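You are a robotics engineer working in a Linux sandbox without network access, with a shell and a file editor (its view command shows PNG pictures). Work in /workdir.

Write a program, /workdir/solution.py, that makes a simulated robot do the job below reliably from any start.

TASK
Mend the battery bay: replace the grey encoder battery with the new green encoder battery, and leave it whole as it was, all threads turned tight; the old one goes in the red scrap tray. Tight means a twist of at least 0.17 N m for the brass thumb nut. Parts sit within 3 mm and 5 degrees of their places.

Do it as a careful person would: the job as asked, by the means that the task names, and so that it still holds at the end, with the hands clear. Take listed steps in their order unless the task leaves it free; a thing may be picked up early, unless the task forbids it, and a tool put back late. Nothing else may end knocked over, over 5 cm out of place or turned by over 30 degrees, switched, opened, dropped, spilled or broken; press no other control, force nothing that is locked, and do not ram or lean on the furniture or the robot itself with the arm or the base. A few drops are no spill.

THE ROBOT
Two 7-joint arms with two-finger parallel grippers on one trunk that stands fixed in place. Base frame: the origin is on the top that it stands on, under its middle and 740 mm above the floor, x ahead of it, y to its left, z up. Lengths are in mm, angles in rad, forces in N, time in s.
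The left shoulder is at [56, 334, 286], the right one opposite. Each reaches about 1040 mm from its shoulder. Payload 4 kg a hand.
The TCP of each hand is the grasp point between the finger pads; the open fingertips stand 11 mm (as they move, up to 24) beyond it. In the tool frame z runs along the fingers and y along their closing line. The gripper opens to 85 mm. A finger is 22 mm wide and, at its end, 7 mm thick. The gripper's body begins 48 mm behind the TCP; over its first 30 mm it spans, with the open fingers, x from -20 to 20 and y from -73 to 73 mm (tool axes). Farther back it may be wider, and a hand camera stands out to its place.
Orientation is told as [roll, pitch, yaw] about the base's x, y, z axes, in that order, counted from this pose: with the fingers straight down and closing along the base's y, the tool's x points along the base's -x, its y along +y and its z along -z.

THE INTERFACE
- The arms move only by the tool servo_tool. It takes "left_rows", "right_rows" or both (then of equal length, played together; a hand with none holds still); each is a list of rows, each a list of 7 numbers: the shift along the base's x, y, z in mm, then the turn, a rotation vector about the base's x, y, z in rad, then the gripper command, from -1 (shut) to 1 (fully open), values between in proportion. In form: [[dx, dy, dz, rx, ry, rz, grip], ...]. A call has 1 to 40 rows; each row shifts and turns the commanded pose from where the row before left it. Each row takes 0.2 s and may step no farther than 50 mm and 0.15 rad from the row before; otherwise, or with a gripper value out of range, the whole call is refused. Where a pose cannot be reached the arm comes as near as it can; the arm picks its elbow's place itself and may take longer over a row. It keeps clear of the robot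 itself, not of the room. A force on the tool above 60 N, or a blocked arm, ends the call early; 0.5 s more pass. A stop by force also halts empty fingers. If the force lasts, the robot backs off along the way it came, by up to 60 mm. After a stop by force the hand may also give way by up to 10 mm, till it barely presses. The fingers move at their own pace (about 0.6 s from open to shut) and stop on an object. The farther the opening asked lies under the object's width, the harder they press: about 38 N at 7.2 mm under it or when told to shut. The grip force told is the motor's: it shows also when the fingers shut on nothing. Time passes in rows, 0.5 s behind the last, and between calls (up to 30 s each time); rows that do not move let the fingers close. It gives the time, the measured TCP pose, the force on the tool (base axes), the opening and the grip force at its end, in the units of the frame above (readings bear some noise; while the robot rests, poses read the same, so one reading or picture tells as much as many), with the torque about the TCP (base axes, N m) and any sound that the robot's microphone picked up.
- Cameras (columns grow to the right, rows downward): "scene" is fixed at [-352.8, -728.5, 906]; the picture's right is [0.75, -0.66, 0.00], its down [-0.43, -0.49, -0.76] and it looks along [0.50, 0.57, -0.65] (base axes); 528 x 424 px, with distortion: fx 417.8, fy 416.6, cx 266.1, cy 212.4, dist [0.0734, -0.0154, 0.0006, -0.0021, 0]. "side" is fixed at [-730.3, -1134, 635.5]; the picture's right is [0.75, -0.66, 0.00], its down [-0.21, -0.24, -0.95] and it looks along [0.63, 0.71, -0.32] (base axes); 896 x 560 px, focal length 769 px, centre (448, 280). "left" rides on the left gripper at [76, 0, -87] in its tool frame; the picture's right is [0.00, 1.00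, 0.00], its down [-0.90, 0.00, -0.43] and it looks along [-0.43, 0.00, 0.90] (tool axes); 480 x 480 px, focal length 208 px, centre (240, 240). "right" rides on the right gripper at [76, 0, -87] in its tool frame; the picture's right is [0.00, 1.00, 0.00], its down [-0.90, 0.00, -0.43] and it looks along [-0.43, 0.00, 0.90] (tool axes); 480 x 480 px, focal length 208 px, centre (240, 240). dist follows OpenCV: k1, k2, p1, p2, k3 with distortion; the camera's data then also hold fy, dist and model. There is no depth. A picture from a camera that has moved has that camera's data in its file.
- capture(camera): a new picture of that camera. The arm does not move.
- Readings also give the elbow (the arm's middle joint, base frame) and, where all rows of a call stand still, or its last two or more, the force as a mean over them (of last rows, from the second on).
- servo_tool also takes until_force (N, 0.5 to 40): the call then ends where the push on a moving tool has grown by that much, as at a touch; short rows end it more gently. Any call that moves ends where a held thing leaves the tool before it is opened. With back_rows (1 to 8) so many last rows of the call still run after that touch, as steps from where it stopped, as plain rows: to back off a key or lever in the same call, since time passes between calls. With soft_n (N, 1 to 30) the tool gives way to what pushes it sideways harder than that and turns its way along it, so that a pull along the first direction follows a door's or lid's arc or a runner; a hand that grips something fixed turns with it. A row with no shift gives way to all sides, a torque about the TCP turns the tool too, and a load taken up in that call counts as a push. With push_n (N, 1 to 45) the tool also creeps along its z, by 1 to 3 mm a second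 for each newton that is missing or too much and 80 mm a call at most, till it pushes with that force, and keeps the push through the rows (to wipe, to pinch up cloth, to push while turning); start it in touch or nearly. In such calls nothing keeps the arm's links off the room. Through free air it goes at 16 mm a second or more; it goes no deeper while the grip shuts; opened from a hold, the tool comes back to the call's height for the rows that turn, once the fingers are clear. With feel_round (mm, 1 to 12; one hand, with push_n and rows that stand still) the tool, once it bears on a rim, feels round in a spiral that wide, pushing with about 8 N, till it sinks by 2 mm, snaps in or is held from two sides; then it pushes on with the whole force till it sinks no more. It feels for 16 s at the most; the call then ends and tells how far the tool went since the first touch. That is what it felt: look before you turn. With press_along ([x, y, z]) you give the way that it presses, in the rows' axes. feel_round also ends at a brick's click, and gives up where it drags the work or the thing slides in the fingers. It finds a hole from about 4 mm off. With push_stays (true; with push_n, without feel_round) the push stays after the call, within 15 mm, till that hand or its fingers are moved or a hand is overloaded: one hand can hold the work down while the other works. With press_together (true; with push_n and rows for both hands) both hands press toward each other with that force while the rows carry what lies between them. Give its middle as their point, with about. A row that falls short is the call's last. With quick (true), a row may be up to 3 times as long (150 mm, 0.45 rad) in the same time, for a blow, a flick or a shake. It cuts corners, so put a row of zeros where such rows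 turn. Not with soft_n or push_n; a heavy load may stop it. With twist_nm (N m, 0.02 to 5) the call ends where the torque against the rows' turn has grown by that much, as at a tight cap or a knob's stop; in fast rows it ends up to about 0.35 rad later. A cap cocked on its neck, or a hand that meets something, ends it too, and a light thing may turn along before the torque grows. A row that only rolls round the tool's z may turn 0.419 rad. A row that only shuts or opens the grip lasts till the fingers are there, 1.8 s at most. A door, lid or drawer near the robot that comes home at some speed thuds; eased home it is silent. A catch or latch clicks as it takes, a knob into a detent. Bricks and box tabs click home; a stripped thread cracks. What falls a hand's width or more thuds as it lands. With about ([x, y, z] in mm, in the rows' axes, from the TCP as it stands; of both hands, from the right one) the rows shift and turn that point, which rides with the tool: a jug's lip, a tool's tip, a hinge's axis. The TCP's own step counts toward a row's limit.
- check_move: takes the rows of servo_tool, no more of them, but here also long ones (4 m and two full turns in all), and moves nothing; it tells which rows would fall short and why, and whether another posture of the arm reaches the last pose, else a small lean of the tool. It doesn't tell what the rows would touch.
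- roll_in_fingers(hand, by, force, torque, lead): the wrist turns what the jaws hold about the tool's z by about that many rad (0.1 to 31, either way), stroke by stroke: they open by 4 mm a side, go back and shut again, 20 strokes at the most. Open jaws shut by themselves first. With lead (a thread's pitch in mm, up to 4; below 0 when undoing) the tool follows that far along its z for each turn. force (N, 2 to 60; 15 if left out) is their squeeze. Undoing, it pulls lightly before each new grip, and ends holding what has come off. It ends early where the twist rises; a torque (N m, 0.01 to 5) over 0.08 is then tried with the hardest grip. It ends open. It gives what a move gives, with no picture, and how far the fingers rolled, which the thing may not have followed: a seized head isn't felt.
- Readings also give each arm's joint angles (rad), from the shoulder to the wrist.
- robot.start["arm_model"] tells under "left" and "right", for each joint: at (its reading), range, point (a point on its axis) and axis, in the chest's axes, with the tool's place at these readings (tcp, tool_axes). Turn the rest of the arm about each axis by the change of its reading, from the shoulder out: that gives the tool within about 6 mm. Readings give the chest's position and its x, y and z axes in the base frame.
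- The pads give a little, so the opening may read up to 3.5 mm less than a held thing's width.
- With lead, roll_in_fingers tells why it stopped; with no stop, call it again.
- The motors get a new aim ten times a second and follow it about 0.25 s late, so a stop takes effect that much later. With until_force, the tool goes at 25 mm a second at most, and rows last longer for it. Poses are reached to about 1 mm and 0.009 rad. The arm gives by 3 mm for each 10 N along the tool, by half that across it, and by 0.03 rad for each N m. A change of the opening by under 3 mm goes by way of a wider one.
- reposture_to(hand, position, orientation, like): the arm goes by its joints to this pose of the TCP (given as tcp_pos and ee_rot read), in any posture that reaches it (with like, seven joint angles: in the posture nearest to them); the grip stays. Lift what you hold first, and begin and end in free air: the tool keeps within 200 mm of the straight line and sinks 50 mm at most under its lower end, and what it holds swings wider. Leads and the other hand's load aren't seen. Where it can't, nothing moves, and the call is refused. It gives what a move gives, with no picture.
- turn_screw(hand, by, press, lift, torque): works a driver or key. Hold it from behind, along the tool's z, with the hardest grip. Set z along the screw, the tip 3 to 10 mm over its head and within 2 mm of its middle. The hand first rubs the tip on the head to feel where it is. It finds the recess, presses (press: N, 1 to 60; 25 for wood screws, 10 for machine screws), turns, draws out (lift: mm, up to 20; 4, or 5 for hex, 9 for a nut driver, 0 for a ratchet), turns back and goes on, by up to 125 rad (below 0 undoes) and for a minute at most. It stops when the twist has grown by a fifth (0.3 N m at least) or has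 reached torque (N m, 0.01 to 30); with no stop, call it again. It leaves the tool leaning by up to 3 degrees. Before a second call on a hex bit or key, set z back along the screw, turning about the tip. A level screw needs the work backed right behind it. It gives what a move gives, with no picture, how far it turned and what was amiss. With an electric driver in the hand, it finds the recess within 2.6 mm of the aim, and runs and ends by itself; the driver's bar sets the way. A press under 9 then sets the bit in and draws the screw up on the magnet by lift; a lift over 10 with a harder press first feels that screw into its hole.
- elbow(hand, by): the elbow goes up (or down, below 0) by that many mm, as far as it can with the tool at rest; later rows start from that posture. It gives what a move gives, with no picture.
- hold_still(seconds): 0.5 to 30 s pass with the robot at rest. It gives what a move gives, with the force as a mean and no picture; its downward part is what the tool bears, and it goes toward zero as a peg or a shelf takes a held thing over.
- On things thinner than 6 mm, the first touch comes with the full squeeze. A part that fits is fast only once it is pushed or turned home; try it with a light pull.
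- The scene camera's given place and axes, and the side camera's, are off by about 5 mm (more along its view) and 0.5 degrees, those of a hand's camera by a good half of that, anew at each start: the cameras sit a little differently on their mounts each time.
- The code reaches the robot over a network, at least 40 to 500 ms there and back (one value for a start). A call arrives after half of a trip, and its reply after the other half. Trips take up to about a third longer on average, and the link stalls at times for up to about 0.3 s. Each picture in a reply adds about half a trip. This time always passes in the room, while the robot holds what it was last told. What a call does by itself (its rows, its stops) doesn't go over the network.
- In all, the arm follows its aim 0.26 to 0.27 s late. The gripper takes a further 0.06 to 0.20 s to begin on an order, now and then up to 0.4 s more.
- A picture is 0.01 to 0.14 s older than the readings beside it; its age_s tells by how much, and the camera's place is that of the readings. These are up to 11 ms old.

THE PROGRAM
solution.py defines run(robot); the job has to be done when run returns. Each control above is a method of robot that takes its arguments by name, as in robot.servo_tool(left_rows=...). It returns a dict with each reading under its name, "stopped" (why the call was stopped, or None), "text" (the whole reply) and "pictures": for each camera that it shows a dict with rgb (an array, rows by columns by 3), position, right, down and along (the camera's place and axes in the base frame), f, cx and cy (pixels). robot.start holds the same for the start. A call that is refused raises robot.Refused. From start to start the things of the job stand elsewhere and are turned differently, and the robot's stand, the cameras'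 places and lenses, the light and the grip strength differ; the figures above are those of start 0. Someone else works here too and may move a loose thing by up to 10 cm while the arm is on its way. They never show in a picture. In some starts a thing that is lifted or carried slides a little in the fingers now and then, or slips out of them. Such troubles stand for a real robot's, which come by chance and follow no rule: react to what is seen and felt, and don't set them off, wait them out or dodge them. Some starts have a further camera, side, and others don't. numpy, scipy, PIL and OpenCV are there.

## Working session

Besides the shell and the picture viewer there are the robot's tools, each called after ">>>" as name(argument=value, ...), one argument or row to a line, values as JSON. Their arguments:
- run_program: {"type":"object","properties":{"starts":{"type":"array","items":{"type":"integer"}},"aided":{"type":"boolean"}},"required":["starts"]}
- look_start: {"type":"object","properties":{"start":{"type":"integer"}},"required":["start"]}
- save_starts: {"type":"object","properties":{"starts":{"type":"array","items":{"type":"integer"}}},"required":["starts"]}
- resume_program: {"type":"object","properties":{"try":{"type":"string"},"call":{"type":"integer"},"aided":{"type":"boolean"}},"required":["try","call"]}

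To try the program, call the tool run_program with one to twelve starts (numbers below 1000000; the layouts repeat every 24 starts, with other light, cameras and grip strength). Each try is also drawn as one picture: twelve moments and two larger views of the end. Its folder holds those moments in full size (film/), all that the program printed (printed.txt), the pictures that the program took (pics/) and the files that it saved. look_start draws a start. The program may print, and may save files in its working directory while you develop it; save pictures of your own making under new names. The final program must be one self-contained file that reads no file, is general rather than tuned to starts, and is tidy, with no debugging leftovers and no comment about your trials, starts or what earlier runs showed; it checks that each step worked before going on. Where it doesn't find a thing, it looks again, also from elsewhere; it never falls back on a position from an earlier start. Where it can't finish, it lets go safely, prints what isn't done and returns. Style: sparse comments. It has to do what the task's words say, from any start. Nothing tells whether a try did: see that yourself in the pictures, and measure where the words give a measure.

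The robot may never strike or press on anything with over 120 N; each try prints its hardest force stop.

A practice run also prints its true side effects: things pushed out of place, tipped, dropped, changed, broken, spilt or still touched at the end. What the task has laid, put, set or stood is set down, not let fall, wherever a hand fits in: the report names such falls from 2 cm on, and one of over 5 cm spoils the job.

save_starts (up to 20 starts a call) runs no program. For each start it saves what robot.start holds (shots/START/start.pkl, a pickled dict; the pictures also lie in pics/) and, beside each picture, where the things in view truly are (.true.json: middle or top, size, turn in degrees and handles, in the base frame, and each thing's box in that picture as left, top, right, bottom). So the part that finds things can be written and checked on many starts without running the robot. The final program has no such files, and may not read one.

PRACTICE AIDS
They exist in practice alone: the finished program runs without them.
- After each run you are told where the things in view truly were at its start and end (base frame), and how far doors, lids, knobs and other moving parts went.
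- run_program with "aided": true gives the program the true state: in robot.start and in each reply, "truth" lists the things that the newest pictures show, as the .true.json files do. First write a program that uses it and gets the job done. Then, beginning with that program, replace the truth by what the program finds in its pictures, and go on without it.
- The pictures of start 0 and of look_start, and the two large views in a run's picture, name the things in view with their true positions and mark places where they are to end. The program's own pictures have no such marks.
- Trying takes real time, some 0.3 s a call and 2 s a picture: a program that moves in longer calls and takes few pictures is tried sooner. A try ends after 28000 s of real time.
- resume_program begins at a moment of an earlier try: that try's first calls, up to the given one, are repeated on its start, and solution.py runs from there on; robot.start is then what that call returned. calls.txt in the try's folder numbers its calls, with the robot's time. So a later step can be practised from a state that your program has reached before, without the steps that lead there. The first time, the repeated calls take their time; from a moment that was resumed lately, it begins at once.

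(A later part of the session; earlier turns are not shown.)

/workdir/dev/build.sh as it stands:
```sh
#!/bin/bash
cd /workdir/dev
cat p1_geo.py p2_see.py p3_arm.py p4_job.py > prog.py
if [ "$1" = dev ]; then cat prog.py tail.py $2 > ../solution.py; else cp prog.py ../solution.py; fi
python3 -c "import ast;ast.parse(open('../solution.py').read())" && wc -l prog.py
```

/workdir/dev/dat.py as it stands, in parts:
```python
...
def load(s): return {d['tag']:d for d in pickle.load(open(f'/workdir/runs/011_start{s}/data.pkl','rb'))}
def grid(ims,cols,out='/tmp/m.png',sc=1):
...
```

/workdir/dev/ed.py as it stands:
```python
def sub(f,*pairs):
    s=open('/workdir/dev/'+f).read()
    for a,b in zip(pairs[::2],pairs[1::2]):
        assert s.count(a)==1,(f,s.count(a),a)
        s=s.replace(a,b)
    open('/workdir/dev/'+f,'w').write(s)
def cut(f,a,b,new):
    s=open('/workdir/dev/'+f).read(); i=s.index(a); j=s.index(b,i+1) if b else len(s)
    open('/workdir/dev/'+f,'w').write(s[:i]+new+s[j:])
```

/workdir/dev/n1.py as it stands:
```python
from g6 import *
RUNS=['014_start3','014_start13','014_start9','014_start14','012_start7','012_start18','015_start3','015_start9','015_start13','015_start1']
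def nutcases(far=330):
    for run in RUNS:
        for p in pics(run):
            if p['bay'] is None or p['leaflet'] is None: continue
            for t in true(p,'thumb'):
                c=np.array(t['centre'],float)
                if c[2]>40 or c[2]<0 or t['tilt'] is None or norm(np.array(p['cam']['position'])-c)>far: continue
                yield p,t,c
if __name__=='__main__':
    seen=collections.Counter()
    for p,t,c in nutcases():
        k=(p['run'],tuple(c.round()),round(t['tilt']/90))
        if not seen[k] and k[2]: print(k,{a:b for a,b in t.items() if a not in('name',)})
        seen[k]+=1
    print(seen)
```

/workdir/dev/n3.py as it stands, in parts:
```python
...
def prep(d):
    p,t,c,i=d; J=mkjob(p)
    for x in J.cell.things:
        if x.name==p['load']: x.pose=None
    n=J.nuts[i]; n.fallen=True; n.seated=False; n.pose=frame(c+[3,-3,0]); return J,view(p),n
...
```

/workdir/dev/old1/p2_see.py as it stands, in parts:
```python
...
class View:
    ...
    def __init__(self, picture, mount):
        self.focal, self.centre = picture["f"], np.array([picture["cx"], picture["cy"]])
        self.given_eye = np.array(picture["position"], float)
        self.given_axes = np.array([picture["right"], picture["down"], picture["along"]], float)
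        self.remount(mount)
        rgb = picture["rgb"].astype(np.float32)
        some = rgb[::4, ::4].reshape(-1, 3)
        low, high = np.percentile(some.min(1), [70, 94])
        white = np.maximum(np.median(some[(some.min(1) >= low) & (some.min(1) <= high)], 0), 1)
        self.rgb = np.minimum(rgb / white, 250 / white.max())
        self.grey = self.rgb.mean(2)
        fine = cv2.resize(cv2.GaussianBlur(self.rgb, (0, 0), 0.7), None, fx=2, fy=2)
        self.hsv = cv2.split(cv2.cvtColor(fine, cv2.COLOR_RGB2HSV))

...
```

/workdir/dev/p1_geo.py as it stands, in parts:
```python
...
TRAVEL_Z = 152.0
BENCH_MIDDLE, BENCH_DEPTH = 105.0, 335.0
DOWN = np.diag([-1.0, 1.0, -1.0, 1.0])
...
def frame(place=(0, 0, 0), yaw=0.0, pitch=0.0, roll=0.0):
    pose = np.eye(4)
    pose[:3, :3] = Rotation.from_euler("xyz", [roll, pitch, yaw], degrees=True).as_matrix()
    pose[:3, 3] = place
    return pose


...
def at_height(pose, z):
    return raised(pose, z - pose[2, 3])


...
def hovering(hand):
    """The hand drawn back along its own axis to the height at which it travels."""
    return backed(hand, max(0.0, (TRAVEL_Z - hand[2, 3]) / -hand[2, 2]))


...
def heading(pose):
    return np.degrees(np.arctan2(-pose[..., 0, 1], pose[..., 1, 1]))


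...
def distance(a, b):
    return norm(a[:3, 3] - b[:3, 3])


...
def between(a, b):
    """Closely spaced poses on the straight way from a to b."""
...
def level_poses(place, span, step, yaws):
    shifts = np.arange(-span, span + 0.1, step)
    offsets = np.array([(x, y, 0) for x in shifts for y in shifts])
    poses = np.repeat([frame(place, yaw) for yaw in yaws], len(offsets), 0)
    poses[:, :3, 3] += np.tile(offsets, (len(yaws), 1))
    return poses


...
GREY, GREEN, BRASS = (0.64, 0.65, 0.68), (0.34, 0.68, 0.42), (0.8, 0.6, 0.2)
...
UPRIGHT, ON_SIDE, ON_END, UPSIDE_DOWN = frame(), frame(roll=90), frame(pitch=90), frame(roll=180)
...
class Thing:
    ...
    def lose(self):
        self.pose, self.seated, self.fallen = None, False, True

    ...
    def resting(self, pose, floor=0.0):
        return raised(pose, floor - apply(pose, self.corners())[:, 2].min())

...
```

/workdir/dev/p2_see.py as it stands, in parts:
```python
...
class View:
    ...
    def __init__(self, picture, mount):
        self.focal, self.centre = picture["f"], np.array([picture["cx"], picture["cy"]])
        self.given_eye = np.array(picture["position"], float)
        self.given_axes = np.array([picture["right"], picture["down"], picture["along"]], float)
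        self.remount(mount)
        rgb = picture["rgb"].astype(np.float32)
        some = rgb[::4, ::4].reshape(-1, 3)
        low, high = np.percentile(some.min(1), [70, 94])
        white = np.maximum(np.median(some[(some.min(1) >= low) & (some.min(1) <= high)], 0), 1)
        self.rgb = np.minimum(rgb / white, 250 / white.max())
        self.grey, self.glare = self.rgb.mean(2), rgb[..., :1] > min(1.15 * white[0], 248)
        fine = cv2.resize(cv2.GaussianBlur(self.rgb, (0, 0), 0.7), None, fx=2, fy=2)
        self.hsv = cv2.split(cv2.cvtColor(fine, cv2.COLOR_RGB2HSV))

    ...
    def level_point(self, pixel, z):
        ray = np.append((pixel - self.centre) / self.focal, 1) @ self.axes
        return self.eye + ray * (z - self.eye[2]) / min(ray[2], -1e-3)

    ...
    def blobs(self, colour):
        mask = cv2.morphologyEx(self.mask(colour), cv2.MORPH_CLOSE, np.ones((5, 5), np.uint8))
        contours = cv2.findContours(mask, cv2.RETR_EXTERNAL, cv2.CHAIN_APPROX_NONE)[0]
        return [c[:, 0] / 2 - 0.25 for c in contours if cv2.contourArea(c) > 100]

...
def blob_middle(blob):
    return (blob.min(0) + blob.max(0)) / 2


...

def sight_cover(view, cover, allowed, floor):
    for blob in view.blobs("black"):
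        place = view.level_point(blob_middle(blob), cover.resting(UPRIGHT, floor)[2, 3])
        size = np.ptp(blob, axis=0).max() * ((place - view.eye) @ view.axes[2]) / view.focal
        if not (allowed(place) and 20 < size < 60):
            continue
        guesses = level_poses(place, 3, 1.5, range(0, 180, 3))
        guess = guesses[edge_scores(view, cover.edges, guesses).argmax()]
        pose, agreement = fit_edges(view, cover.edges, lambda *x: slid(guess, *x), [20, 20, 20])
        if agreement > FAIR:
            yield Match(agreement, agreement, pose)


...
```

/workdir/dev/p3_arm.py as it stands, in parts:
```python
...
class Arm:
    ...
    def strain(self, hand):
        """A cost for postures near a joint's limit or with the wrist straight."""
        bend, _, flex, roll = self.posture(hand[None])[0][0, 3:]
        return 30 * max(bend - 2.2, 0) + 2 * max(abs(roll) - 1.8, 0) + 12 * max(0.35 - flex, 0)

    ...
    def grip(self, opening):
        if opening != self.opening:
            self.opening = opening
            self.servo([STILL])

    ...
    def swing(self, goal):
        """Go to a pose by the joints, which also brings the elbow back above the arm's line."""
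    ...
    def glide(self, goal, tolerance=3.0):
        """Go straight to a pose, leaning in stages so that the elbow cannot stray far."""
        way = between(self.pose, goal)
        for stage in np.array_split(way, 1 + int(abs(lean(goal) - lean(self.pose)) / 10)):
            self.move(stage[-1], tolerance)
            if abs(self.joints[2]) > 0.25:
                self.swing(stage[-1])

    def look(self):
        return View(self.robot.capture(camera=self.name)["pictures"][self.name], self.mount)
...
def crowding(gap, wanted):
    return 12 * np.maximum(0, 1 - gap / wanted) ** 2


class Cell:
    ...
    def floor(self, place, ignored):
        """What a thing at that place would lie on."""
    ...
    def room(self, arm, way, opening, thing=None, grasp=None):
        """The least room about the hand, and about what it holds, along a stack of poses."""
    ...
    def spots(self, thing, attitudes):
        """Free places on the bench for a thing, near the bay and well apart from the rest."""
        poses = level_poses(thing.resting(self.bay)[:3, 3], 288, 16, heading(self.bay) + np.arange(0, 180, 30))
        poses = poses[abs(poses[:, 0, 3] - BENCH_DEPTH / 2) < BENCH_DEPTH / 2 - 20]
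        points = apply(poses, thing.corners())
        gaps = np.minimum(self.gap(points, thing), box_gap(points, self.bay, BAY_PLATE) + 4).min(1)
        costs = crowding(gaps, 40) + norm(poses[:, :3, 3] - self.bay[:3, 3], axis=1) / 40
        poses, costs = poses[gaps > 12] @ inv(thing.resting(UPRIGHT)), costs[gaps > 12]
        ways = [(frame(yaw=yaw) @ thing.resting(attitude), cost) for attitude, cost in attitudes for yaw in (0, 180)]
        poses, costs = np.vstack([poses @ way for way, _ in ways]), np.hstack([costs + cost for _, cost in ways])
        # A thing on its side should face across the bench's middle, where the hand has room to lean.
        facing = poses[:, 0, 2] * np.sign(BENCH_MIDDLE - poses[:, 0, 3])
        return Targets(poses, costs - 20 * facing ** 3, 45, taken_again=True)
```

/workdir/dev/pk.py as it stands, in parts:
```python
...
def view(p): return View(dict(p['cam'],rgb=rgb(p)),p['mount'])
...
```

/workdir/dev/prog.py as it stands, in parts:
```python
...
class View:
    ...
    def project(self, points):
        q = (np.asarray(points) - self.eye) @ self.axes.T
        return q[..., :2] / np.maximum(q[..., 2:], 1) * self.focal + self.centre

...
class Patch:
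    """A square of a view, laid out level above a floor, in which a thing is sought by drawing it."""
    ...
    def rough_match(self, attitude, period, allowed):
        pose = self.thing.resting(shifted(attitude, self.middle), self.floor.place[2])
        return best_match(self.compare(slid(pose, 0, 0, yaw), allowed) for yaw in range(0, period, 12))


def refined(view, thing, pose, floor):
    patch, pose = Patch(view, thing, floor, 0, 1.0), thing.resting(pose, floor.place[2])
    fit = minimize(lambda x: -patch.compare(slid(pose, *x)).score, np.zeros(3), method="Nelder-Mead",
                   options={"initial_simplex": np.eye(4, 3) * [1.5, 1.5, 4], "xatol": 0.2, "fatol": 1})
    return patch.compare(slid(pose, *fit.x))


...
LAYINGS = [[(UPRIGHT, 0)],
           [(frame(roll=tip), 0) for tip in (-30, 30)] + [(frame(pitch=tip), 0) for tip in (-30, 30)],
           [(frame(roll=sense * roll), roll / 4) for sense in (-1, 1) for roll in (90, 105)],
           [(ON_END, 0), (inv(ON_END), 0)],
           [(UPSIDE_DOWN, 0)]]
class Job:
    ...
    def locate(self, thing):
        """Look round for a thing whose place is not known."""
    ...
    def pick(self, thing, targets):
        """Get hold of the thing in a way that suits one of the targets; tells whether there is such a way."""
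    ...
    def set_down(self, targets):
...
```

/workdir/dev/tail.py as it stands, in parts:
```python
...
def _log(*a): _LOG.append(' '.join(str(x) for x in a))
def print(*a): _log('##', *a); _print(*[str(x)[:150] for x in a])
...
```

```bash
cd /workdir/dev; cat > n4.py <<'EOF'
from n3 import *
D=pickle.load(open('/tmp/nut.pkl','rb')); ims=[]
for d in D:
    p,t,c,i=d
    v=view(p); q=v.project(c+[4,4,8]).astype(int)
    if not v.glare[q[1]-3:q[1]+4,q[0]-3:q[0]+4].any() or t['tilt']>10: continue
    J,v,n=prep(d); fl=J.cell.floor(c,n); P=Patch(v,n,fl,10,1.0)
    ms=[refined(v,n,P.rough_match(*a,True).pose,fl) for a in n.attitudes]
    print(p['run'],p['n'],[f'{m.score:.1f}/{m.agreement:.2f}' for m in ms],'*'*int(np.argmax([m.score for m in ms])>0))
    if np.argmax([m.score for m in ms])>0:
        q=v.project(c).astype(int)
        r=np.where(v.glare,np.float32(BRASS),v.rgb)
        for a in (v.rgb,r): ims.append(cv2.resize(np.uint8(np.clip(a[q[1]-30:q[1]+30,q[0]-30:q[0]+30]*190,0,255)),(180,180),interpolation=cv2.INTER_NEAREST))
if ims: grid(ims,6)
EOF
export OMP_NUM_THREADS=1; python3 n4.py
```

```text
014_start3 205 ['11.5/1.00', '8.0/0.66', '9.9/0.83'] 
012_start7 131 ['9.2/0.87', '9.9/0.89', '8.9/0.82'] *
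012_start7 227 ['9.3/0.88', '9.8/0.89', '8.9/0.84'] *
012_start7 303 ['9.0/0.84', '9.7/0.88', '8.9/0.82'] *
012_start7 314 ['11.3/1.00', '9.0/0.78', '10.4/0.90'] 
012_start7 314 ['9.7/0.96', '7.0/0.65', '9.2/0.91'] 
012_start7 358 ['9.5/0.86', '9.3/0.83', '9.1/0.81'] 
012_start7 358 ['10.0/0.95', '7.7/0.70', '9.8/0.91'] 
012_start18 132 ['11.9/1.12', '8.7/0.78', '11.1/1.02'] 
012_start18 217 ['12.1/1.14', '8.5/0.77', '11.4/1.06'] 
012_start18 294 ['11.5/0.99', '9.1/0.74', '10.3/0.85'] 
012_start18 306 ['11.1/0.95', '8.9/0.71', '9.6/0.79'] 
012_start18 306 ['11.3/1.07', '8.6/0.78', '10.4/0.96'] 
012_start18 330 ['12.5/1.12', '8.5/0.72', '11.5/0.99'] 
015_start3 113 ['12.1/1.14', '8.5/0.77', '11.4/1.06'] 
015_start3 185 ['12.4/1.13', '7.8/0.68', '11.2/1.00'] 
015_start3 187 ['12.1/1.14', '8.3/0.76', '11.3/1.05'] 
015_start9 108 ['10.9/1.02', '8.8/0.80', '10.3/0.94'] 
015_start9 179 ['11.2/1.05', '8.7/0.77', '10.5/0.96'] 
015_start9 269 ['10.9/1.01', '8.7/0.78', '10.4/0.95'] 
015_start13 111 ['10.2/0.96', '9.1/0.82', '9.6/0.89'] 
015_start13 184 ['9.5/0.90', '8.8/0.80', '9.1/0.85'] 
015_start13 319 ['9.9/0.92', '9.1/0.82', '9.5/0.86'] 
015_start13 319 ['10.8/1.03', '7.9/0.72', '10.4/0.98'] 
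015_start1 115 ['11.2/1.04', '9.2/0.83', '10.5/0.97'] 
015_start1 187 ['11.0/1.03', '9.1/0.82', '10.4/0.96'] 
015_start1 252 ['10.1/0.94', '9.3/0.83', '9.5/0.87'] 
015_start1 256 ['12.1/1.07', '8.8/0.74', '10.8/0.93'] 
015_start1 256 ['10.6/1.04', '7.0/0.66', '9.8/0.97'] 
015_start1 317 ['10.4/0.97', '9.0/0.81', '9.9/0.90'] 
015_start1 317 ['11.0/1.07', '7.2/0.67', '10.6/1.02'] 
```

View /tmp/m.png

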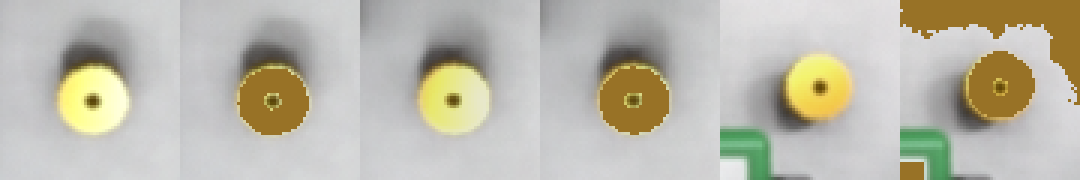

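```bash
cd /workdir/dev; python3 - <<'EOF'
from ed import *
sub('p2_see.py','''        self.grey, self.glare = self.rgb.mean(2), rgb[..., :1] > min(1.15 * white[0], 248)
''','''        self.grey = self.rgb.mean(2)
        self.glare = cv2.dilate(rgb, np.ones((3, 3), np.uint8))[..., :1] > max(1.1 * white[0], 240)
''')
EOF
./build.sh dev; export OMP_NUM_THREADS=1; python3 n4.py | head -12; cat x2.py; cat t9.py
```

```text
1429 prog.py
014_start3 205 ['9.6/0.84', '8.7/0.76', '7.7/0.65'] 
012_start7 131 ['10.3/0.96', '8.9/0.79', '9.4/0.87'] 
012_start7 227 ['9.7/0.92', '8.2/0.74', '8.8/0.81'] 
012_start7 303 ['10.3/0.97', '8.8/0.80', '9.5/0.88'] 
012_start7 314 ['11.4/1.01', '8.7/0.76', '10.0/0.87'] 
012_start7 314 ['9.7/0.95', '6.9/0.64', '9.0/0.89'] 
012_start7 358 ['9.3/0.85', '8.5/0.75', '8.6/0.77'] 
012_start7 358 ['10.7/1.01', '7.9/0.72', '9.9/0.92'] 
012_start18 132 ['11.1/1.04', '8.3/0.75', '10.1/0.93'] 
012_start18 217 ['11.6/1.09', '8.2/0.74', '10.8/1.00'] 
012_start18 294 ['11.3/0.98', '9.1/0.74', '9.6/0.80'] 
012_start18 306 ['11.6/0.99', '9.9/0.79', '9.6/0.79'] 
_KEY = {'cover': 'battery cover', 'grey battery': 'grey enc', 'green battery': 'green enc'}
_real = Job.sight
def _tsight(s, thing, view):
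    if thing is s.tray: return _real(s, thing, view)
    T = [t for t in _PICS[-1]['truth'] if _KEY.get(thing.name, 'thumb') in t['name'] and 'centre' in t]
    if thing in s.nuts:
        o = s.nuts[thing is s.nuts[0]]
        T = [t for t in T if o.pose is None or norm(o.pose[:3, 3] - t['centre']) > 15]
    if not T or T[0]['centre'][2] < 0: return 0.0, None
    return 1.0, frame(T[0]['centre'], heading(thing.pose) if thing in s.nuts and thing.pose is not None else T[0]['yaw'])
Job.sight = _tsight
Battery.closing_axes = [frame(yaw=90), frame(yaw=270)]
_rng = np.random.default_rng(1)
def _drop(s, targets):
    arm, thing = s.arm, s.arm.load
    s.carry(s.cell.spots(thing)); arm.look()
    for pitch in _rng.permutation([15, -15] if thing is s.cover else [45, -45, 35, -35, 55, -55]):
        h = frame(arm.pose[:3, 3], heading(arm.pose), pitch) @ DOWN
        if s.cell.room(arm, between(arm.pose, h), 70, thing) > 10 and arm.strain(h) < 4: arm.move(h); break
    back = upright(arm.pose[:3, 3], heading(arm.pose))
    s.release(); thing.pose = None; arm.move(back); _photo(s, thing)
def _photo(s, thing):
    arm = s.arm; s.locate(thing)
    G = [g for g in thing.grasps() if lean(thing.pose @ g.hand) < 20 and s.cell.access_cost(s.arm, thing.pose @ g.hand, thing, g) < 12]
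    if G:
        g = min(G, key=lambda g: angle(thing.pose @ g.hand, s.arm.pose)); h = thing.pose @ g.hand
        s.arm.grip(g.width + 13); s.travel(hovering(h)); s.arm.look(); s.arm.move(backed(h, 40)); s.arm.look(); s.draw_back()
Job.set_down = _drop
def _again(s):
    def step(thing):
        try:
            if s.fetch(thing, s.cell.spots(thing)): s.set_down(None)
        except Failure as e: _log('FAIL', e)
    return step
def _nut(s):
    def step(n):
        try: s.remove_nut(n)
        except Failure as e: _log('FAIL', e)
    return step
_steps = Job.steps
Job.steps = lambda s: _steps(s)[:4] + [('n', _nut(s), n) for n in s.nuts] + [('again', _again(s), t) for t in [s.cover] + [s.old] * 4 + s.nuts * 2 + [s.new] * 2]
_persist = Job.persist
def _p(s, *a):
    try: _persist(s, *a)
    except Failure as e: _log('FAIL', e)
Job.persist = _p
from t6 import *
rng=np.random.default_rng(int(sys.argv[1])); n=0
while n<int(sys.argv[2]):
    bx=rng.choice([115,165]); J=Job(rb); C=J.cell; C.bay=frame((bx,0,0),-90); C.leaflet=Leaflet(bx+rng.uniform(70,105),rng.uniform(-100,100),0)
    J.tray.pose=frame((60,190,12.5),-80); arm=J.arms[1]; t=J.new; t.pose=frame((90,-150,12.5))
    for o in J.nuts+[J.cover]:
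        o.seated=False; o.pose=C.choose_target(arm,o,o.plain_grasp(1),upright((0,0,0),180),C.spots(o,LAYINGS[0]))[1]
    k=rng.integers(3); top=rng.random()<.2
    pl=np.r_[bx+rng.uniform(-20,20),rng.uniform(-25,25),50] if top else np.r_[rng.uniform(-20,220),rng.uniform(-260,-90),0]
    t.pose=t.resting(frame(pl,rng.uniform(0,360))@[ON_SIDE,ON_END,UPSIDE_DOWN][k],pl[2])
    if C.gap(apply(t.pose,t.corners()),t).min()<-1: continue
    n+=1; out=[]; t0=time.time()
    for hop in range(5):
        if C.choose_grasp(t,J.seats(t,[0]),arm): out.append('SEAT'); break
        for i,A in enumerate(LAYINGS):
            S=C.spots(t,A); p=C.choose_grasp(t,S,arm)
            if p: break
        else: out.append('STUCK'); break
        arm,g=p; P=C.choose_target(arm,t,g,t.pose@g.hand,S)[1]; out.append(f'{arm.name[0]}{d(t.pose@g.hand)}>{i}{d(P@g.hand)}')
        up=P[2,:3]; j=abs(up).argmax(); v=P[:3,j]*np.sign(up[j]); R=np.eye(4); R[:3,:3]=Rotation.align_vectors([[0,0,1]],[v])[0].as_matrix()@P[:3,:3]; R[:3,3]=P[:3,3]; t.pose=t.resting(R)
    print(bx,'SEU'[k],pl.round(),*out,f'{time.time()-t0:.0f}s',flush=True)
```

```bash
cd /workdir/dev; python3 - <<'EOF'
from ed import *
cut('p2_see.py','def sight_cover(','        guesses = level_poses(place, 3','''def sight_cover(view, cover, allowed, floor):
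    """Every fair match of the cover, sought where it is expected and round whatever may be its black handle."""
    height = cover.resting(UPRIGHT, floor)[2, 3]
    places = [] if cover.pose is None else [at_height(cover.pose, height)[:3, 3]]
    for blob in view.blobs("black"):
        place = view.level_point(blob_middle(blob), height)
        if 20 < np.ptp(blob, axis=0).max() * ((place - view.eye) @ view.axes[2]) / view.focal < 60:
            places.append(place)
    for place in filter(allowed, places):
''')
sub('p3_arm.py','''        costs = crowding(gaps, 40) + norm(poses[:, :3, 3] - self.bay[:3, 3], axis=1) / 40
''','''        costs = crowding(gaps, 40) + norm(poses[:, :3, 3] - self.bay[:3, 3], axis=1) / 40
        costs += ((poses[:, 0, 3] - BENCH_MIDDLE) / 50) ** 2
''')
EOF
cat > x3.py <<'EOF'
_carry = Job.carry
_N = {}
_PLAN = {'right thumb nut': (1,), 'left thumb nut': (2,), 'grey battery': (1,), 'green battery': (1,)}
def _c(s, targets):
    arm, thing = s.arm, s.arm.load
    _N[thing.name] = _N.get(thing.name, 0) + 1
    if _N[thing.name] not in _PLAN.get(thing.name, ()): return _carry(s, targets)
    rng = np.random.default_rng(int(abs(arm.pose[0, 3]) * 1000))
    if distance(hovering(arm.pose), at_height(s.cell.bay, TRAVEL_Z)) < 70:
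        _carry(s, s.cell.spots(thing, LAYINGS[0]))
    for pitch in rng.permutation([40, -40, 50, -50]):
        h = frame(arm.pose[:3, 3] - [0, 0, 30], heading(arm.pose), pitch) @ DOWN
        if s.cell.room(arm, between(arm.pose, h), 70, thing) > 10 and arm.strain(h) < 4: arm.glide(h); break
    _log('#### DROP', thing.name)
    o = arm.opening
    arm.load = None; arm.grip(o + 25); arm.load = thing; arm.grip(o)
Job.carry = _c
EOF
./build.sh dev x3.py; export OMP_NUM_THREADS=1; python3 t6.py 2>&1 | cut -c1-220 | tail -12
```

```text
1433 prog.py
1 115.0 [7.0, -244.0] -95.0 N(99,-144 h-180 l0) N(131,-208 h-180 l0) cover:l>(35,-144 h120 l0) grey :r>(47,183 h-13 l0) green:NONE green:l(8,-233 h85 l30)>(184,-176 h-180 l30) green:l(195,-176 h90 l0)>h-0 cover:l>h90 rig
2 115.0 [51.0, -114.0] 137.0 N(115,-160 h-180 l0) N(67,-192 h-150 l0) cover:r>(211,256 h-90 l0) grey :r>(102,207 h155 l0) green:l(51,-114 h47 l0)>h-180 cover:r>h-90 right:l>h-0 left :l>h-150 2s
4 115.0 [88.0, -133.0] 97.0 N(131,-208 h-180 l0) N(147,-144 h150 l0) cover:l>(35,-160 h120 l0) grey :r>(37,196 h45 l0) green:l(88,-133 h-173 l0)>h-0 cover:l>h90 right:l>h180 left :l>h90 2s
5 165.0 [52.0, -230.0] 96.0 N(117,-144 h-180 l0) N(53,-128 h-180 l0) cover:l>(181,-192 h90 l0) grey :r>(153,198 h-104 l0) green:NONE green:l(51,-219 h96 l30)>(91,-202 h150 l30) green:l(101,-208 h-120 l0)>h-0 cover:l>h90 
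7 115.0 [43.0, -249.0] 6.0 N(99,-144 h-180 l0) N(131,-208 h-180 l0) cover:l>(35,-144 h120 l0) grey :r>(59,185 h-9 l0) green:NONE green:l(42,-238 h96 l30)>(185,-234 h150 l30) green:l(195,-240 h150 l0)>h0 cover:l>h90 right
12 115.0 [168.0, -117.0] 9.0 N(83,-144 h-180 l0) N(131,-192 h-180 l0) cover:l>(35,-160 h120 l0) grey :r>(84,177 h3 l0) green:l(168,-117 h99 l0)>h-0 cover:l>h90 right:l>h-0 left :l>h-0 3s
15 165.0 [80.0, -93.0] -160.0 N(133,-144 h-180 l0) N(69,-176 h-180 l0) cover:l>(181,-256 h150 l0) grey :r>(61,199 h42 l0) green:NONE green:l(75,-95 h20 l15)>(34,-117 h60 l15) green:l(37,-112 h60 l0)>h90 cover:l>h90 right
17 115.0 [122.0, -191.0] -116.0 N(67,-144 h-180 l0) N(115,-112 h90 l0) cover:l>(35,-192 h-60 l0) grey :r>(28,183 h12 l0) green:l(122,-191 h-26 l0)>h0 cover:l>h90 right:l>h-0 left :l>h90 2s
18 165.0 [109.0, -195.0] 143.0 N(149,-144 h-180 l0) N(69,-128 h-180 l0) cover:l>(21,-160 h120 l0) grey :r>(113,171 h-101 l0) green:l(109,-195 h-37 l0)>h90 cover:l>h90 right:l>h90 left :l>h90 3s
21 115.0 [189.0, -48.0] -89.0 N(99,-144 h-180 l0) N(131,-208 h-180 l0) cover:l>(35,-160 h120 l0) grey :r>(60,178 h6 l0) green:r(189,-48 h1 l0)>h-0 cover:l>h90 right:l>h-0 left :l>h180 2s
```

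>>> run_program(
  starts=[4,18],
  aided=true,
)

```text
start 4: the program ran to its end; ended at 1157 s after 535 calls; force stops 0; side effects: none; picture: runs/016_start4/film.png
truly, at the start (base frame, mm): battery cover middle [115.0, 0.0, 87.0], turned -90.0 degrees; green encoder battery middle [88.0, -133.0, 13.0], turned 97.0 degrees; brass thumb nut middle [115.0, 56.0, 90.0], turned -90.0 degrees; brass thumb nut middle [115.0, -56.0, 90.0], turned -90.0 degrees; grey encoder battery middle [115.0, 0.0, 63.0], turned -90.0 degrees; red scrap tray top [37.0, 196.0, 4.0], turned -75.0 degrees; gripper leaflet middle [214.0, -690.0, 133.0], turned -90.0 degrees; carton leaflet middle [234.0, 910.0, 133.0], turned -90.0 degrees; red tape gun middle [-86.0, 644.0, 29.0], turned 10.0 degrees
truly, at the end (base frame, mm): battery cover middle [115.0, 0.0, 86.0], turned -90.0 degrees; green encoder battery middle [115.0, 0.0, 63.0], turned -90.0 degrees; brass thumb nut middle [115.0, 56.0, 90.0], turned -51.0 degrees; brass thumb nut middle [115.0, -56.0, 90.0], turned -80.0 degrees; grey encoder battery middle [37.0, 198.0, 17.0], turned -47.0 degrees; red scrap tray top [37.0, 196.0, 4.0], turned -75.0 degrees; gripper leaflet middle [214.0, -690.0, 133.0], turned -90.0 degrees; carton leaflet middle [234.0, 910.0, 133.0], turned -90.0 degrees; red tape gun middle [-86.0, 644.0, 29.0], turned 10.0 degrees
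Setback: the right thumb nut slipped out of the fingers
Setback: the grey battery slipped out of the fingers
Setback: it found no way there; nothing moved
Setback: it found no way there; nothing moved
Setback: the left thumb nut slipped out of the fingers
The battery bay is mended.

start 18: the program ran to its end; ended at 1268 s after 555 calls; force stops 0; side effects: none; picture: runs/016_start18/film.png
truly, at the start (base frame, mm): battery cover middle [165.0, 0.0, 87.0], turned -90.0 degrees; green encoder battery middle [109.0, -195.0, 13.0], turned 143.0 degrees; brass thumb nut middle [165.0, 56.0, 90.0], turned -90.0 degrees; brass thumb nut middle [165.0, -56.0, 90.0], turned -90.0 degrees; grey encoder battery middle [165.0, 0.0, 63.0], turned -90.0 degrees; red scrap tray top [113.0, 171.0, 4.0], turned -101.0 degrees; gripper leaflet middle [264.0, -690.0, 133.0], turned -90.0 degrees; jaw sensor middle [55.0, -540.0, 14.0], turned -90.0 degrees; blue air fitting middle [60.0, -470.0, 13.0], turned -90.0 degrees; spacer bush middle [-15.0, -540.0, 8.0], turned -180.0 degrees; knurled nut middle [-10.0, -470.0, 8.0], turned -90.0 degrees; battery leaflet middle [315.0, -90.0, 128.0], turned -93.0 degrees; sliding jaw middle [-85.0, -543.0, 19.0], turned 90.0 degrees; gripper finger middle [-85.0, -471.0, 26.0], turned 90.0 degrees; scrap tray middle [113.0, 171.0, 13.0], turned -101.0 degrees
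truly, at the end (base frame, mm): battery cover middle [165.0, 0.0, 86.0], turned -90.0 degrees; green encoder battery middle [165.0, 0.0, 63.0], turned -90.0 degrees; brass thumb nut middle [165.0, 56.0, 90.0], turned 73.0 degrees; brass thumb nut middle [165.0, -56.0, 90.0], turned 30.0 degrees; grey encoder battery middle [115.0, 170.0, 17.0], turned -71.0 degrees; red scrap tray top [113.0, 171.0, 4.0], turned -101.0 degrees; gripper leaflet middle [264.0, -690.0, 133.0], turned -90.0 degrees; jaw sensor middle [55.0, -540.0, 14.0], turned -90.0 degrees
Setback: the right thumb nut slipped out of the fingers
Setback: it found no way there; nothing moved
Setback: it found no way there; nothing moved
Setback: the grey battery slipped out of the fingers
Setback: the green battery slipped out of the fingers
Setback: the left thumb nut slipped out of the fingers
The battery bay is mended.
```

```bash
cd /workdir/dev; for r in 016_start4 016_start18; do echo == $r; grep -n "DROP\|REFUSED\|##" ../runs/$r/log.txt | cut -c1-330; done; grep -A12 "DROP" ../runs/016_start4/log.txt | grep -v "^--" | cut -c1-190 | head -60
```

```text
== 016_start4
128:#### DROP right thumb nut
131:## Setback: the right thumb nut slipped out of the fingers
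278:#### DROP grey battery
281:## Setback: the grey battery slipped out of the fingers
335:289 fit_battery/insert/_c/glide/swing REFUSED it found no way there; nothing moved {'hand': 'left', 'position': [88.4, -133.4, 123.4], 'orientation': [0.0, 0.6981317007977319, -3.0159999999999996], 'like': [1.9041263001561324, 0.7804502872019996, 0.0, 1.5825241911510137, 0.6611967002897472, 1.21817304633884, -2.4061557993671
336:## Setback: it found no way there; nothing moved
339:292 fit_battery/insert/_c/carry/travel/glide/swing REFUSED it found no way there; nothing moved {'hand': 'left', 'position': [64.78382873069974, -135.640668220803, 150.48], 'orientation': [0.0021787152635017737, 0.5584004981842838, -3.0096445275241726], 'like': [1.8846298187302075, 0.6874289155581078, 0.0, 1.5625770007966415
340:## Setback: it found no way there; nothing moved
484:#### DROP left thumb nut
487:## Setback: the left thumb nut slipped out of the fingers
596:## The battery bay is mended.
== 016_start18
136:#### DROP right thumb nut
139:## Setback: the right thumb nut slipped out of the fingers
145:120 remove_nut/take_off/lay_aside/pick/take/travel/glide/swing REFUSED it found no way there; nothing moved {'hand': 'left', 'position': [112.59819663520312, -143.20073372189006, 151.4857142857143], 'orientation': [-0.001514061963907798, 0.7465716360330132, -3.1365675236090462], 'like': [1.8923250810510293, 0.722427595155776
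146:## Setback: it found no way there; nothing moved
148:122 remove_nut/take_off/lay_aside/pick/take/travel/glide/swing REFUSED it found no way there; nothing moved {'hand': 'left', 'position': [112.62955233896527, -143.4011130235198, 151.08333333333334], 'orientation': [-0.001512159535611346, 0.6241668744832278, -3.137598612111587], 'like': [1.8356808827260682, 0.6686383666906546
149:## Setback: it found no way there; nothing moved
296:#### DROP grey battery
299:## Setback: the grey battery slipped out of the fingers
347:#### DROP green battery
350:## Setback: the green battery slipped out of the fingers
509:#### DROP left thumb nut
512:## Setback: the left thumb nut slipped out of the fingers
621:## The battery bay is mended.
#### DROP right thumb nut
106 t244 L remove_nut/take_off/lay_aside/set_down/_c/grip p 129.8,-206.9,151.9 r 0.1,0.0,179.8 q 0.0,-0.0,1.1,-1.4 e97 F -0.1,-0.2,1.1 T 0.02,0.02,-0.01 w 44.2  heard: thud
107 t245 L remove_nut/take_off/lay_aside/set_down/_c/grip p 129.8,-206.9,151.8 r 0.1,0.0,179.8 q 0.0,-0.0,1.1,-1.4 e97 F -0.4,-0.5,-1.2 T 0.00,-0.04,-0.01 w 18.8 
## Setback: the right thumb nut slipped out of the fingers
108 remove_nut/take_off/lay_aside/pick/locate/look_round/look PIC cov[115,0,87]y-90.0t0 gre[88,-133,13]y97.0t0 bra[115,56,90]y-90.0t0 bra[130,-207,8]y103.0t0 gre[115,0,63]y-90.0t0 red[37,196
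     sight right thumb nut 0.85 [ 129.3 -206.1    8. ] 0.0 up [0. 0. 1.] 2.3s
109 t251 L remove_nut/take_off/lay_aside/pick/take/grip p 129.8,-206.9,151.8 r 0.1,0.0,179.8 q 0.0,-0.0,1.1,-1.4 e97 F 0.2,0.0,0.1 T -0.02,0.00,-0.01 w 36.7 
110 t253 L remove_nut/take_off/lay_aside/pick/take/travel/swing p 129.1,-206.8,151.3 r 0.1,0.0,-150.1 q 0.0,-0.0,1.1,-2.0 e97 F 0.1,-0.1,0.1 T 0.01,0.00,-0.02 w 36.7 
111 remove_nut/take_off/lay_aside/pick/take/confirm/look PIC cov[115,0,87]y-90.0t0 gre[88,-133,13]y97.0t0 bra[115,56,90]y-90.0t0 bra[130,-207,8]y103.0t0 gre[115,0,63]y-90.0t0 red[37,196,4]y-
     sight right thumb nut 0.67 [ 130.8 -207.4    8. ] 0.0 up [0. 0. 1.] 0.7s
112 t256 L remove_nut/take_off/lay_aside/pick/take/move p 130.5,-206.9,68.1 r 0.1,0.0,-150.1 q 0.0,-0.0,0.9,-1.9 e102 F 0.1,-0.4,1.0 T 0.01,-0.01,0.00 w 36.7 
113 remove_nut/take_off/lay_aside/pick/take/confirm/look PIC cov[115,0,87]y-90.0t0 gre[88,-133,13]y97.0t0 bra[115,56,90]y-90.0t0 bra[130,-207,8]y103.0t0 gre[115,0,63]y-90.0t0 red[37,196,4]y-
     sight right thumb nut 0.86 [ 129.1 -206.9    8. ] -0.0 up [0. 0. 1.] 0.7s
#### DROP grey battery
242 t543 R scrap/set_down/_c/grip p 147.9,145.5,121.9 r 0.2,-39.6,0.0 q -0.0,0.8,1.1,0.8 e4 F 0.2,-0.1,-0.1 T -0.01,-0.02,0.02 w 66.6  heard: thud
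243 t544 R scrap/set_down/_c/grip p 148.0,145.5,121.8 r 0.2,-39.6,0.0 q -0.0,0.8,1.1,0.8 e4 F -0.7,0.2,0.4 T 0.02,-0.03,-0.01 w 41.9 
## Setback: the grey battery slipped out of the fingers
244 t546 R draw_back/move p 121.6,146.1,152.9 r 0.3,-39.6,0.0 q -0.1,0.8,1.2,0.8 e12 F 0.3,0.1,-0.2 T 0.02,0.00,0.00 w 41.9 
245 scrap/fetch/pick/locate/look_round/look PIC cov[34,-161,10]y-60.0t0 gre[88,-133,13]y97.0t0 bra[148,-127,8]y-29.0t0 bra[129,-191,8]y37.0t0 gre[169,146,13]y-90.0t0 red[37,196,4]y-75.0tNone
     sight grey battery 0.89 [170.5 145.2  12.5] 90.0 up [0. 0. 1.] 12.1s
246 t559 R scrap/fetch/pick/take/grip p 121.7,146.0,152.4 r 0.2,-39.6,0.0 q -0.1,0.8,1.2,0.8 e12 F -0.2,-0.1,0.0 T -0.01,-0.03,0.01 w 64.8 
247 t560 R scrap/fetch/pick/take/travel/glide/move p 122.3,146.1,151.8 r 0.0,-32.1,0.3 q -0.2,0.7,1.1,0.9 e40 F 0.2,-0.3,-0.1 T 0.02,0.00,0.05 w 64.8 
248 t561 R scrap/fetch/pick/take/travel/glide/move p 121.6,145.9,153.1 r 0.1,-15.9,0.3 q -0.3,0.5,1.0,1.2 e100 F -0.1,0.2,-0.3 T 0.04,0.00,0.00 w 64.8 
249 t563 R scrap/fetch/pick/take/travel/glide/swing p 122.0,146.1,151.8 r 0.0,-15.9,0.2 q -0.0,0.4,1.0,1.3 e62 F 0.3,-0.4,-0.1 T 0.01,-0.01,0.03 w 64.8 
250 t564 R scrap/fetch/pick/take/travel/glide/move p 120.9,146.4,153.8 r 0.2,-8.1,0.1 q -0.1,0.2,1.0,1.4 e87 F -0.2,0.2,0.6 T -0.03,-0.06,0.02 w 64.8 
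251 t565 R scrap/fetch/pick/take/travel/glide/move p 121.8,145.9,151.6 r -0.1,0.1,0.1 q -0.2,0.1,1.0,1.6 e125 F 0.5,-0.2,0.0 T -0.01,-0.01,-0.02 w 64.8 
#### DROP left thumb nut
427 t925 L fit_nut/start_nut/insert/_c/grip p 148.7,-125.7,152.9 r 0.2,0.3,89.7 q -0.0,0.0,0.9,0.2 e114 F 0.0,-0.4,-1.0 T 0.00,0.01,0.05 w 38.7  heard: thud
428 t926 L fit_nut/start_nut/insert/_c/grip p 148.7,-125.7,152.8 r 0.2,0.3,89.7 q -0.0,0.0,0.9,0.2 e114 F 0.7,0.4,-0.2 T -0.02,-0.02,0.00 w 13.8 
## Setback: the left thumb nut slipped out of the fingers
429 fit_nut/start_nut/fetch/pick/locate/look_round/look PIC cov[115,0,87]y-90.0t0 gre[115,0,63]y-90.0t0 bra[148,-126,8]y4.0t0 bra[115,-56,90]y-80.0t0 gre[37,198,17]y-47.0t0 red[37,196,4]y-75
     sight left thumb nut 0.96 [ 148.2 -124.9    8. ] -0.0 up [0. 0. 1.] 2.3s
430 t931 L fit_nut/start_nut/fetch/pick/take/grip p 148.7,-125.6,152.8 r 0.2,0.3,89.7 q -0.0,0.0,0.9,0.2 e114 F 0.1,0.5,0.5 T 0.03,-0.04,0.02 w 36.7 
431 t933 L fit_nut/start_nut/fetch/pick/take/travel/swing p 149.1,-125.2,152.3 r 0.0,0.0,120.1 q -0.0,0.0,0.9,-0.3 e103 F -0.3,0.3,-0.1 T 0.01,0.01,-0.03 w 36.7 
432 fit_nut/start_nut/fetch/pick/take/confirm/look PIC cov[115,0,87]y-90.0t0 gre[115,0,63]y-90.0t0 bra[148,-126,8]y4.0t0 bra[115,-56,90]y-80.0t0 gre[37,198,17]y-47.0t0 red[37,196,4]y-75.0tNo
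     sight left thumb nut 0.96 [ 148.  -124.8    8. ] -0.0 up [0. 0. 1.] 0.7s
433 t936 L fit_nut/start_nut/fetch/pick/take/move p 148.0,-124.3,67.2 r 0.0,0.0,120.1 q -0.0,0.0,0.7,-0.3 e118 F 0.5,-0.5,-0.7 T 0.02,0.01,0.00 w 36.7 
434 fit_nut/start_nut/fetch/pick/take/confirm/look PIC cov[115,0,87]y-90.0t0 gre[115,0,63]y-90.0t0 bra[148,-126,8]y4.0t0 bra[115,-56,90]y-80.0t0 gre[37,198,17]y-47.0t0 red[37,196,4]y-75.0tNo
     sight left thumb nut 0.98 [ 148.3 -125.3    8. ] -0.0 up [0. 0. 1.] 0.8s
```

```bash
cd /workdir/dev; python3 - <<'EOF'
from ed import *
sub('p3_arm.py','''            if abs(self.joints[2]) > 0.25:
                self.swing(stage[-1])
''','''            if abs(self.joints[2]) > 0.25:
                with suppress(self.robot.Refused):
                    self.swing(stage[-1])
''')
EOF
cat > x4.py <<'EOF'
def _flip(s, k):
    def step(thing):
        thing.fallen = True
        spots = s.cell.spots(thing, LAYINGS[k])
        _log('#### FLIP', thing.name, k)
        if s.pick(thing, spots): s.set_down(spots)
        else: _log('#### no way')
        thing.lose(); s.locate(thing)
    return step
_steps = Job.steps
def _st(s):
    S = _steps(s); F = lambda t, k: ('flip', _flip(s, k), t)
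    return S[:5] + [F(s.nuts[0], 2), F(s.nuts[0], 4)] + S[5:6] + [F(s.nuts[1], 2)] + S[6:8] + [F(s.new, 2), F(s.new, 4)] + S[8:]
Job.steps = _st
EOF
./build.sh dev x4.py
```

```text
1434 prog.py
```

>>> run_program(
  starts=[4,18],
  aided=true,
)

```text
start 4: the program ran to its end; ended at 1251 s after 579 calls; force stops 0; side effects: none; picture: runs/017_start4/film.png
truly, at the start (base frame, mm): battery cover middle [115.0, 0.0, 87.0], turned -90.0 degrees; green encoder battery middle [88.0, -133.0, 13.0], turned 97.0 degrees; brass thumb nut middle [115.0, 56.0, 90.0], turned -90.0 degrees; brass thumb nut middle [115.0, -56.0, 90.0], turned -90.0 degrees; grey encoder battery middle [115.0, 0.0, 63.0], turned -90.0 degrees; red scrap tray top [37.0, 196.0, 4.0], turned -75.0 degrees; gripper leaflet middle [214.0, -690.0, 133.0], turned -90.0 degrees; carton leaflet middle [234.0, 910.0, 133.0], turned -90.0 degrees; red tape gun middle [-86.0, 644.0, 29.0], turned 10.0 degrees
truly, at the end (base frame, mm): battery cover middle [115.0, 1.0, 86.0], turned -90.0 degrees; green encoder battery middle [115.0, 0.0, 63.0], turned -90.0 degrees; brass thumb nut middle [115.0, 56.0, 90.0], turned 38.0 degrees; brass thumb nut middle [115.0, -56.0, 90.0], turned -27.0 degrees; grey encoder battery middle [36.0, 200.0, 17.0], turned -46.0 degrees; red scrap tray top [37.0, 196.0, 4.0], turned -75.0 degrees; gripper leaflet middle [214.0, -690.0, 133.0], turned -90.0 degrees; carton leaflet middle [234.0, 910.0, 133.0], turned -90.0 degrees; red tape gun middle [-86.0, 644.0, 29.0], turned 10.0 degrees
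The battery bay is mended.

start 18: the program ran to its end; ended at 1094 s after 473 calls; force stops 0; side effects: none; picture: runs/017_start18/film.png
truly, at the start (base frame, mm): battery cover middle [165.0, 0.0, 87.0], turned -90.0 degrees; green encoder battery middle [109.0, -195.0, 13.0], turned 143.0 degrees; brass thumb nut middle [165.0, 56.0, 90.0], turned -90.0 degrees; brass thumb nut middle [165.0, -56.0, 90.0], turned -90.0 degrees; grey encoder battery middle [165.0, 0.0, 63.0], turned -90.0 degrees; red scrap tray top [113.0, 171.0, 4.0], turned -101.0 degrees; gripper leaflet middle [264.0, -690.0, 133.0], turned -90.0 degrees; jaw sensor middle [55.0, -540.0, 14.0], turned -90.0 degrees; blue air fitting middle [60.0, -470.0, 13.0], turned -90.0 degrees; spacer bush middle [-15.0, -540.0, 8.0], turned -180.0 degrees; knurled nut middle [-10.0, -470.0, 8.0], turned -90.0 degrees; battery leaflet middle [315.0, -90.0, 128.0], turned -93.0 degrees; sliding jaw middle [-85.0, -543.0, 19.0], turned 90.0 degrees; gripper finger middle [-85.0, -471.0, 26.0], turned 90.0 degrees; scrap tray middle [113.0, 171.0, 13.0], turned -101.0 degrees
truly, at the end (base frame, mm): battery cover middle [165.0, 1.0, 86.0], turned -90.0 degrees; green encoder battery middle [165.0, 0.0, 63.0], turned -90.0 degrees; brass thumb nut middle [165.0, 56.0, 90.0], turned 41.0 degrees; brass thumb nut middle [165.0, -56.0, 90.0], turned 41.0 degrees; grey encoder battery middle [112.0, 172.0, 17.0], turned -101.0 degrees; red scrap tray top [113.0, 171.0, 4.0], turned -101.0 degrees; gripper leaflet middle [264.0, -690.0, 133.0], turned -90.0 degrees; jaw sensor middle [55.0, -540.0, 14.0], turned -90.0 degrees
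The battery bay is mended.
```

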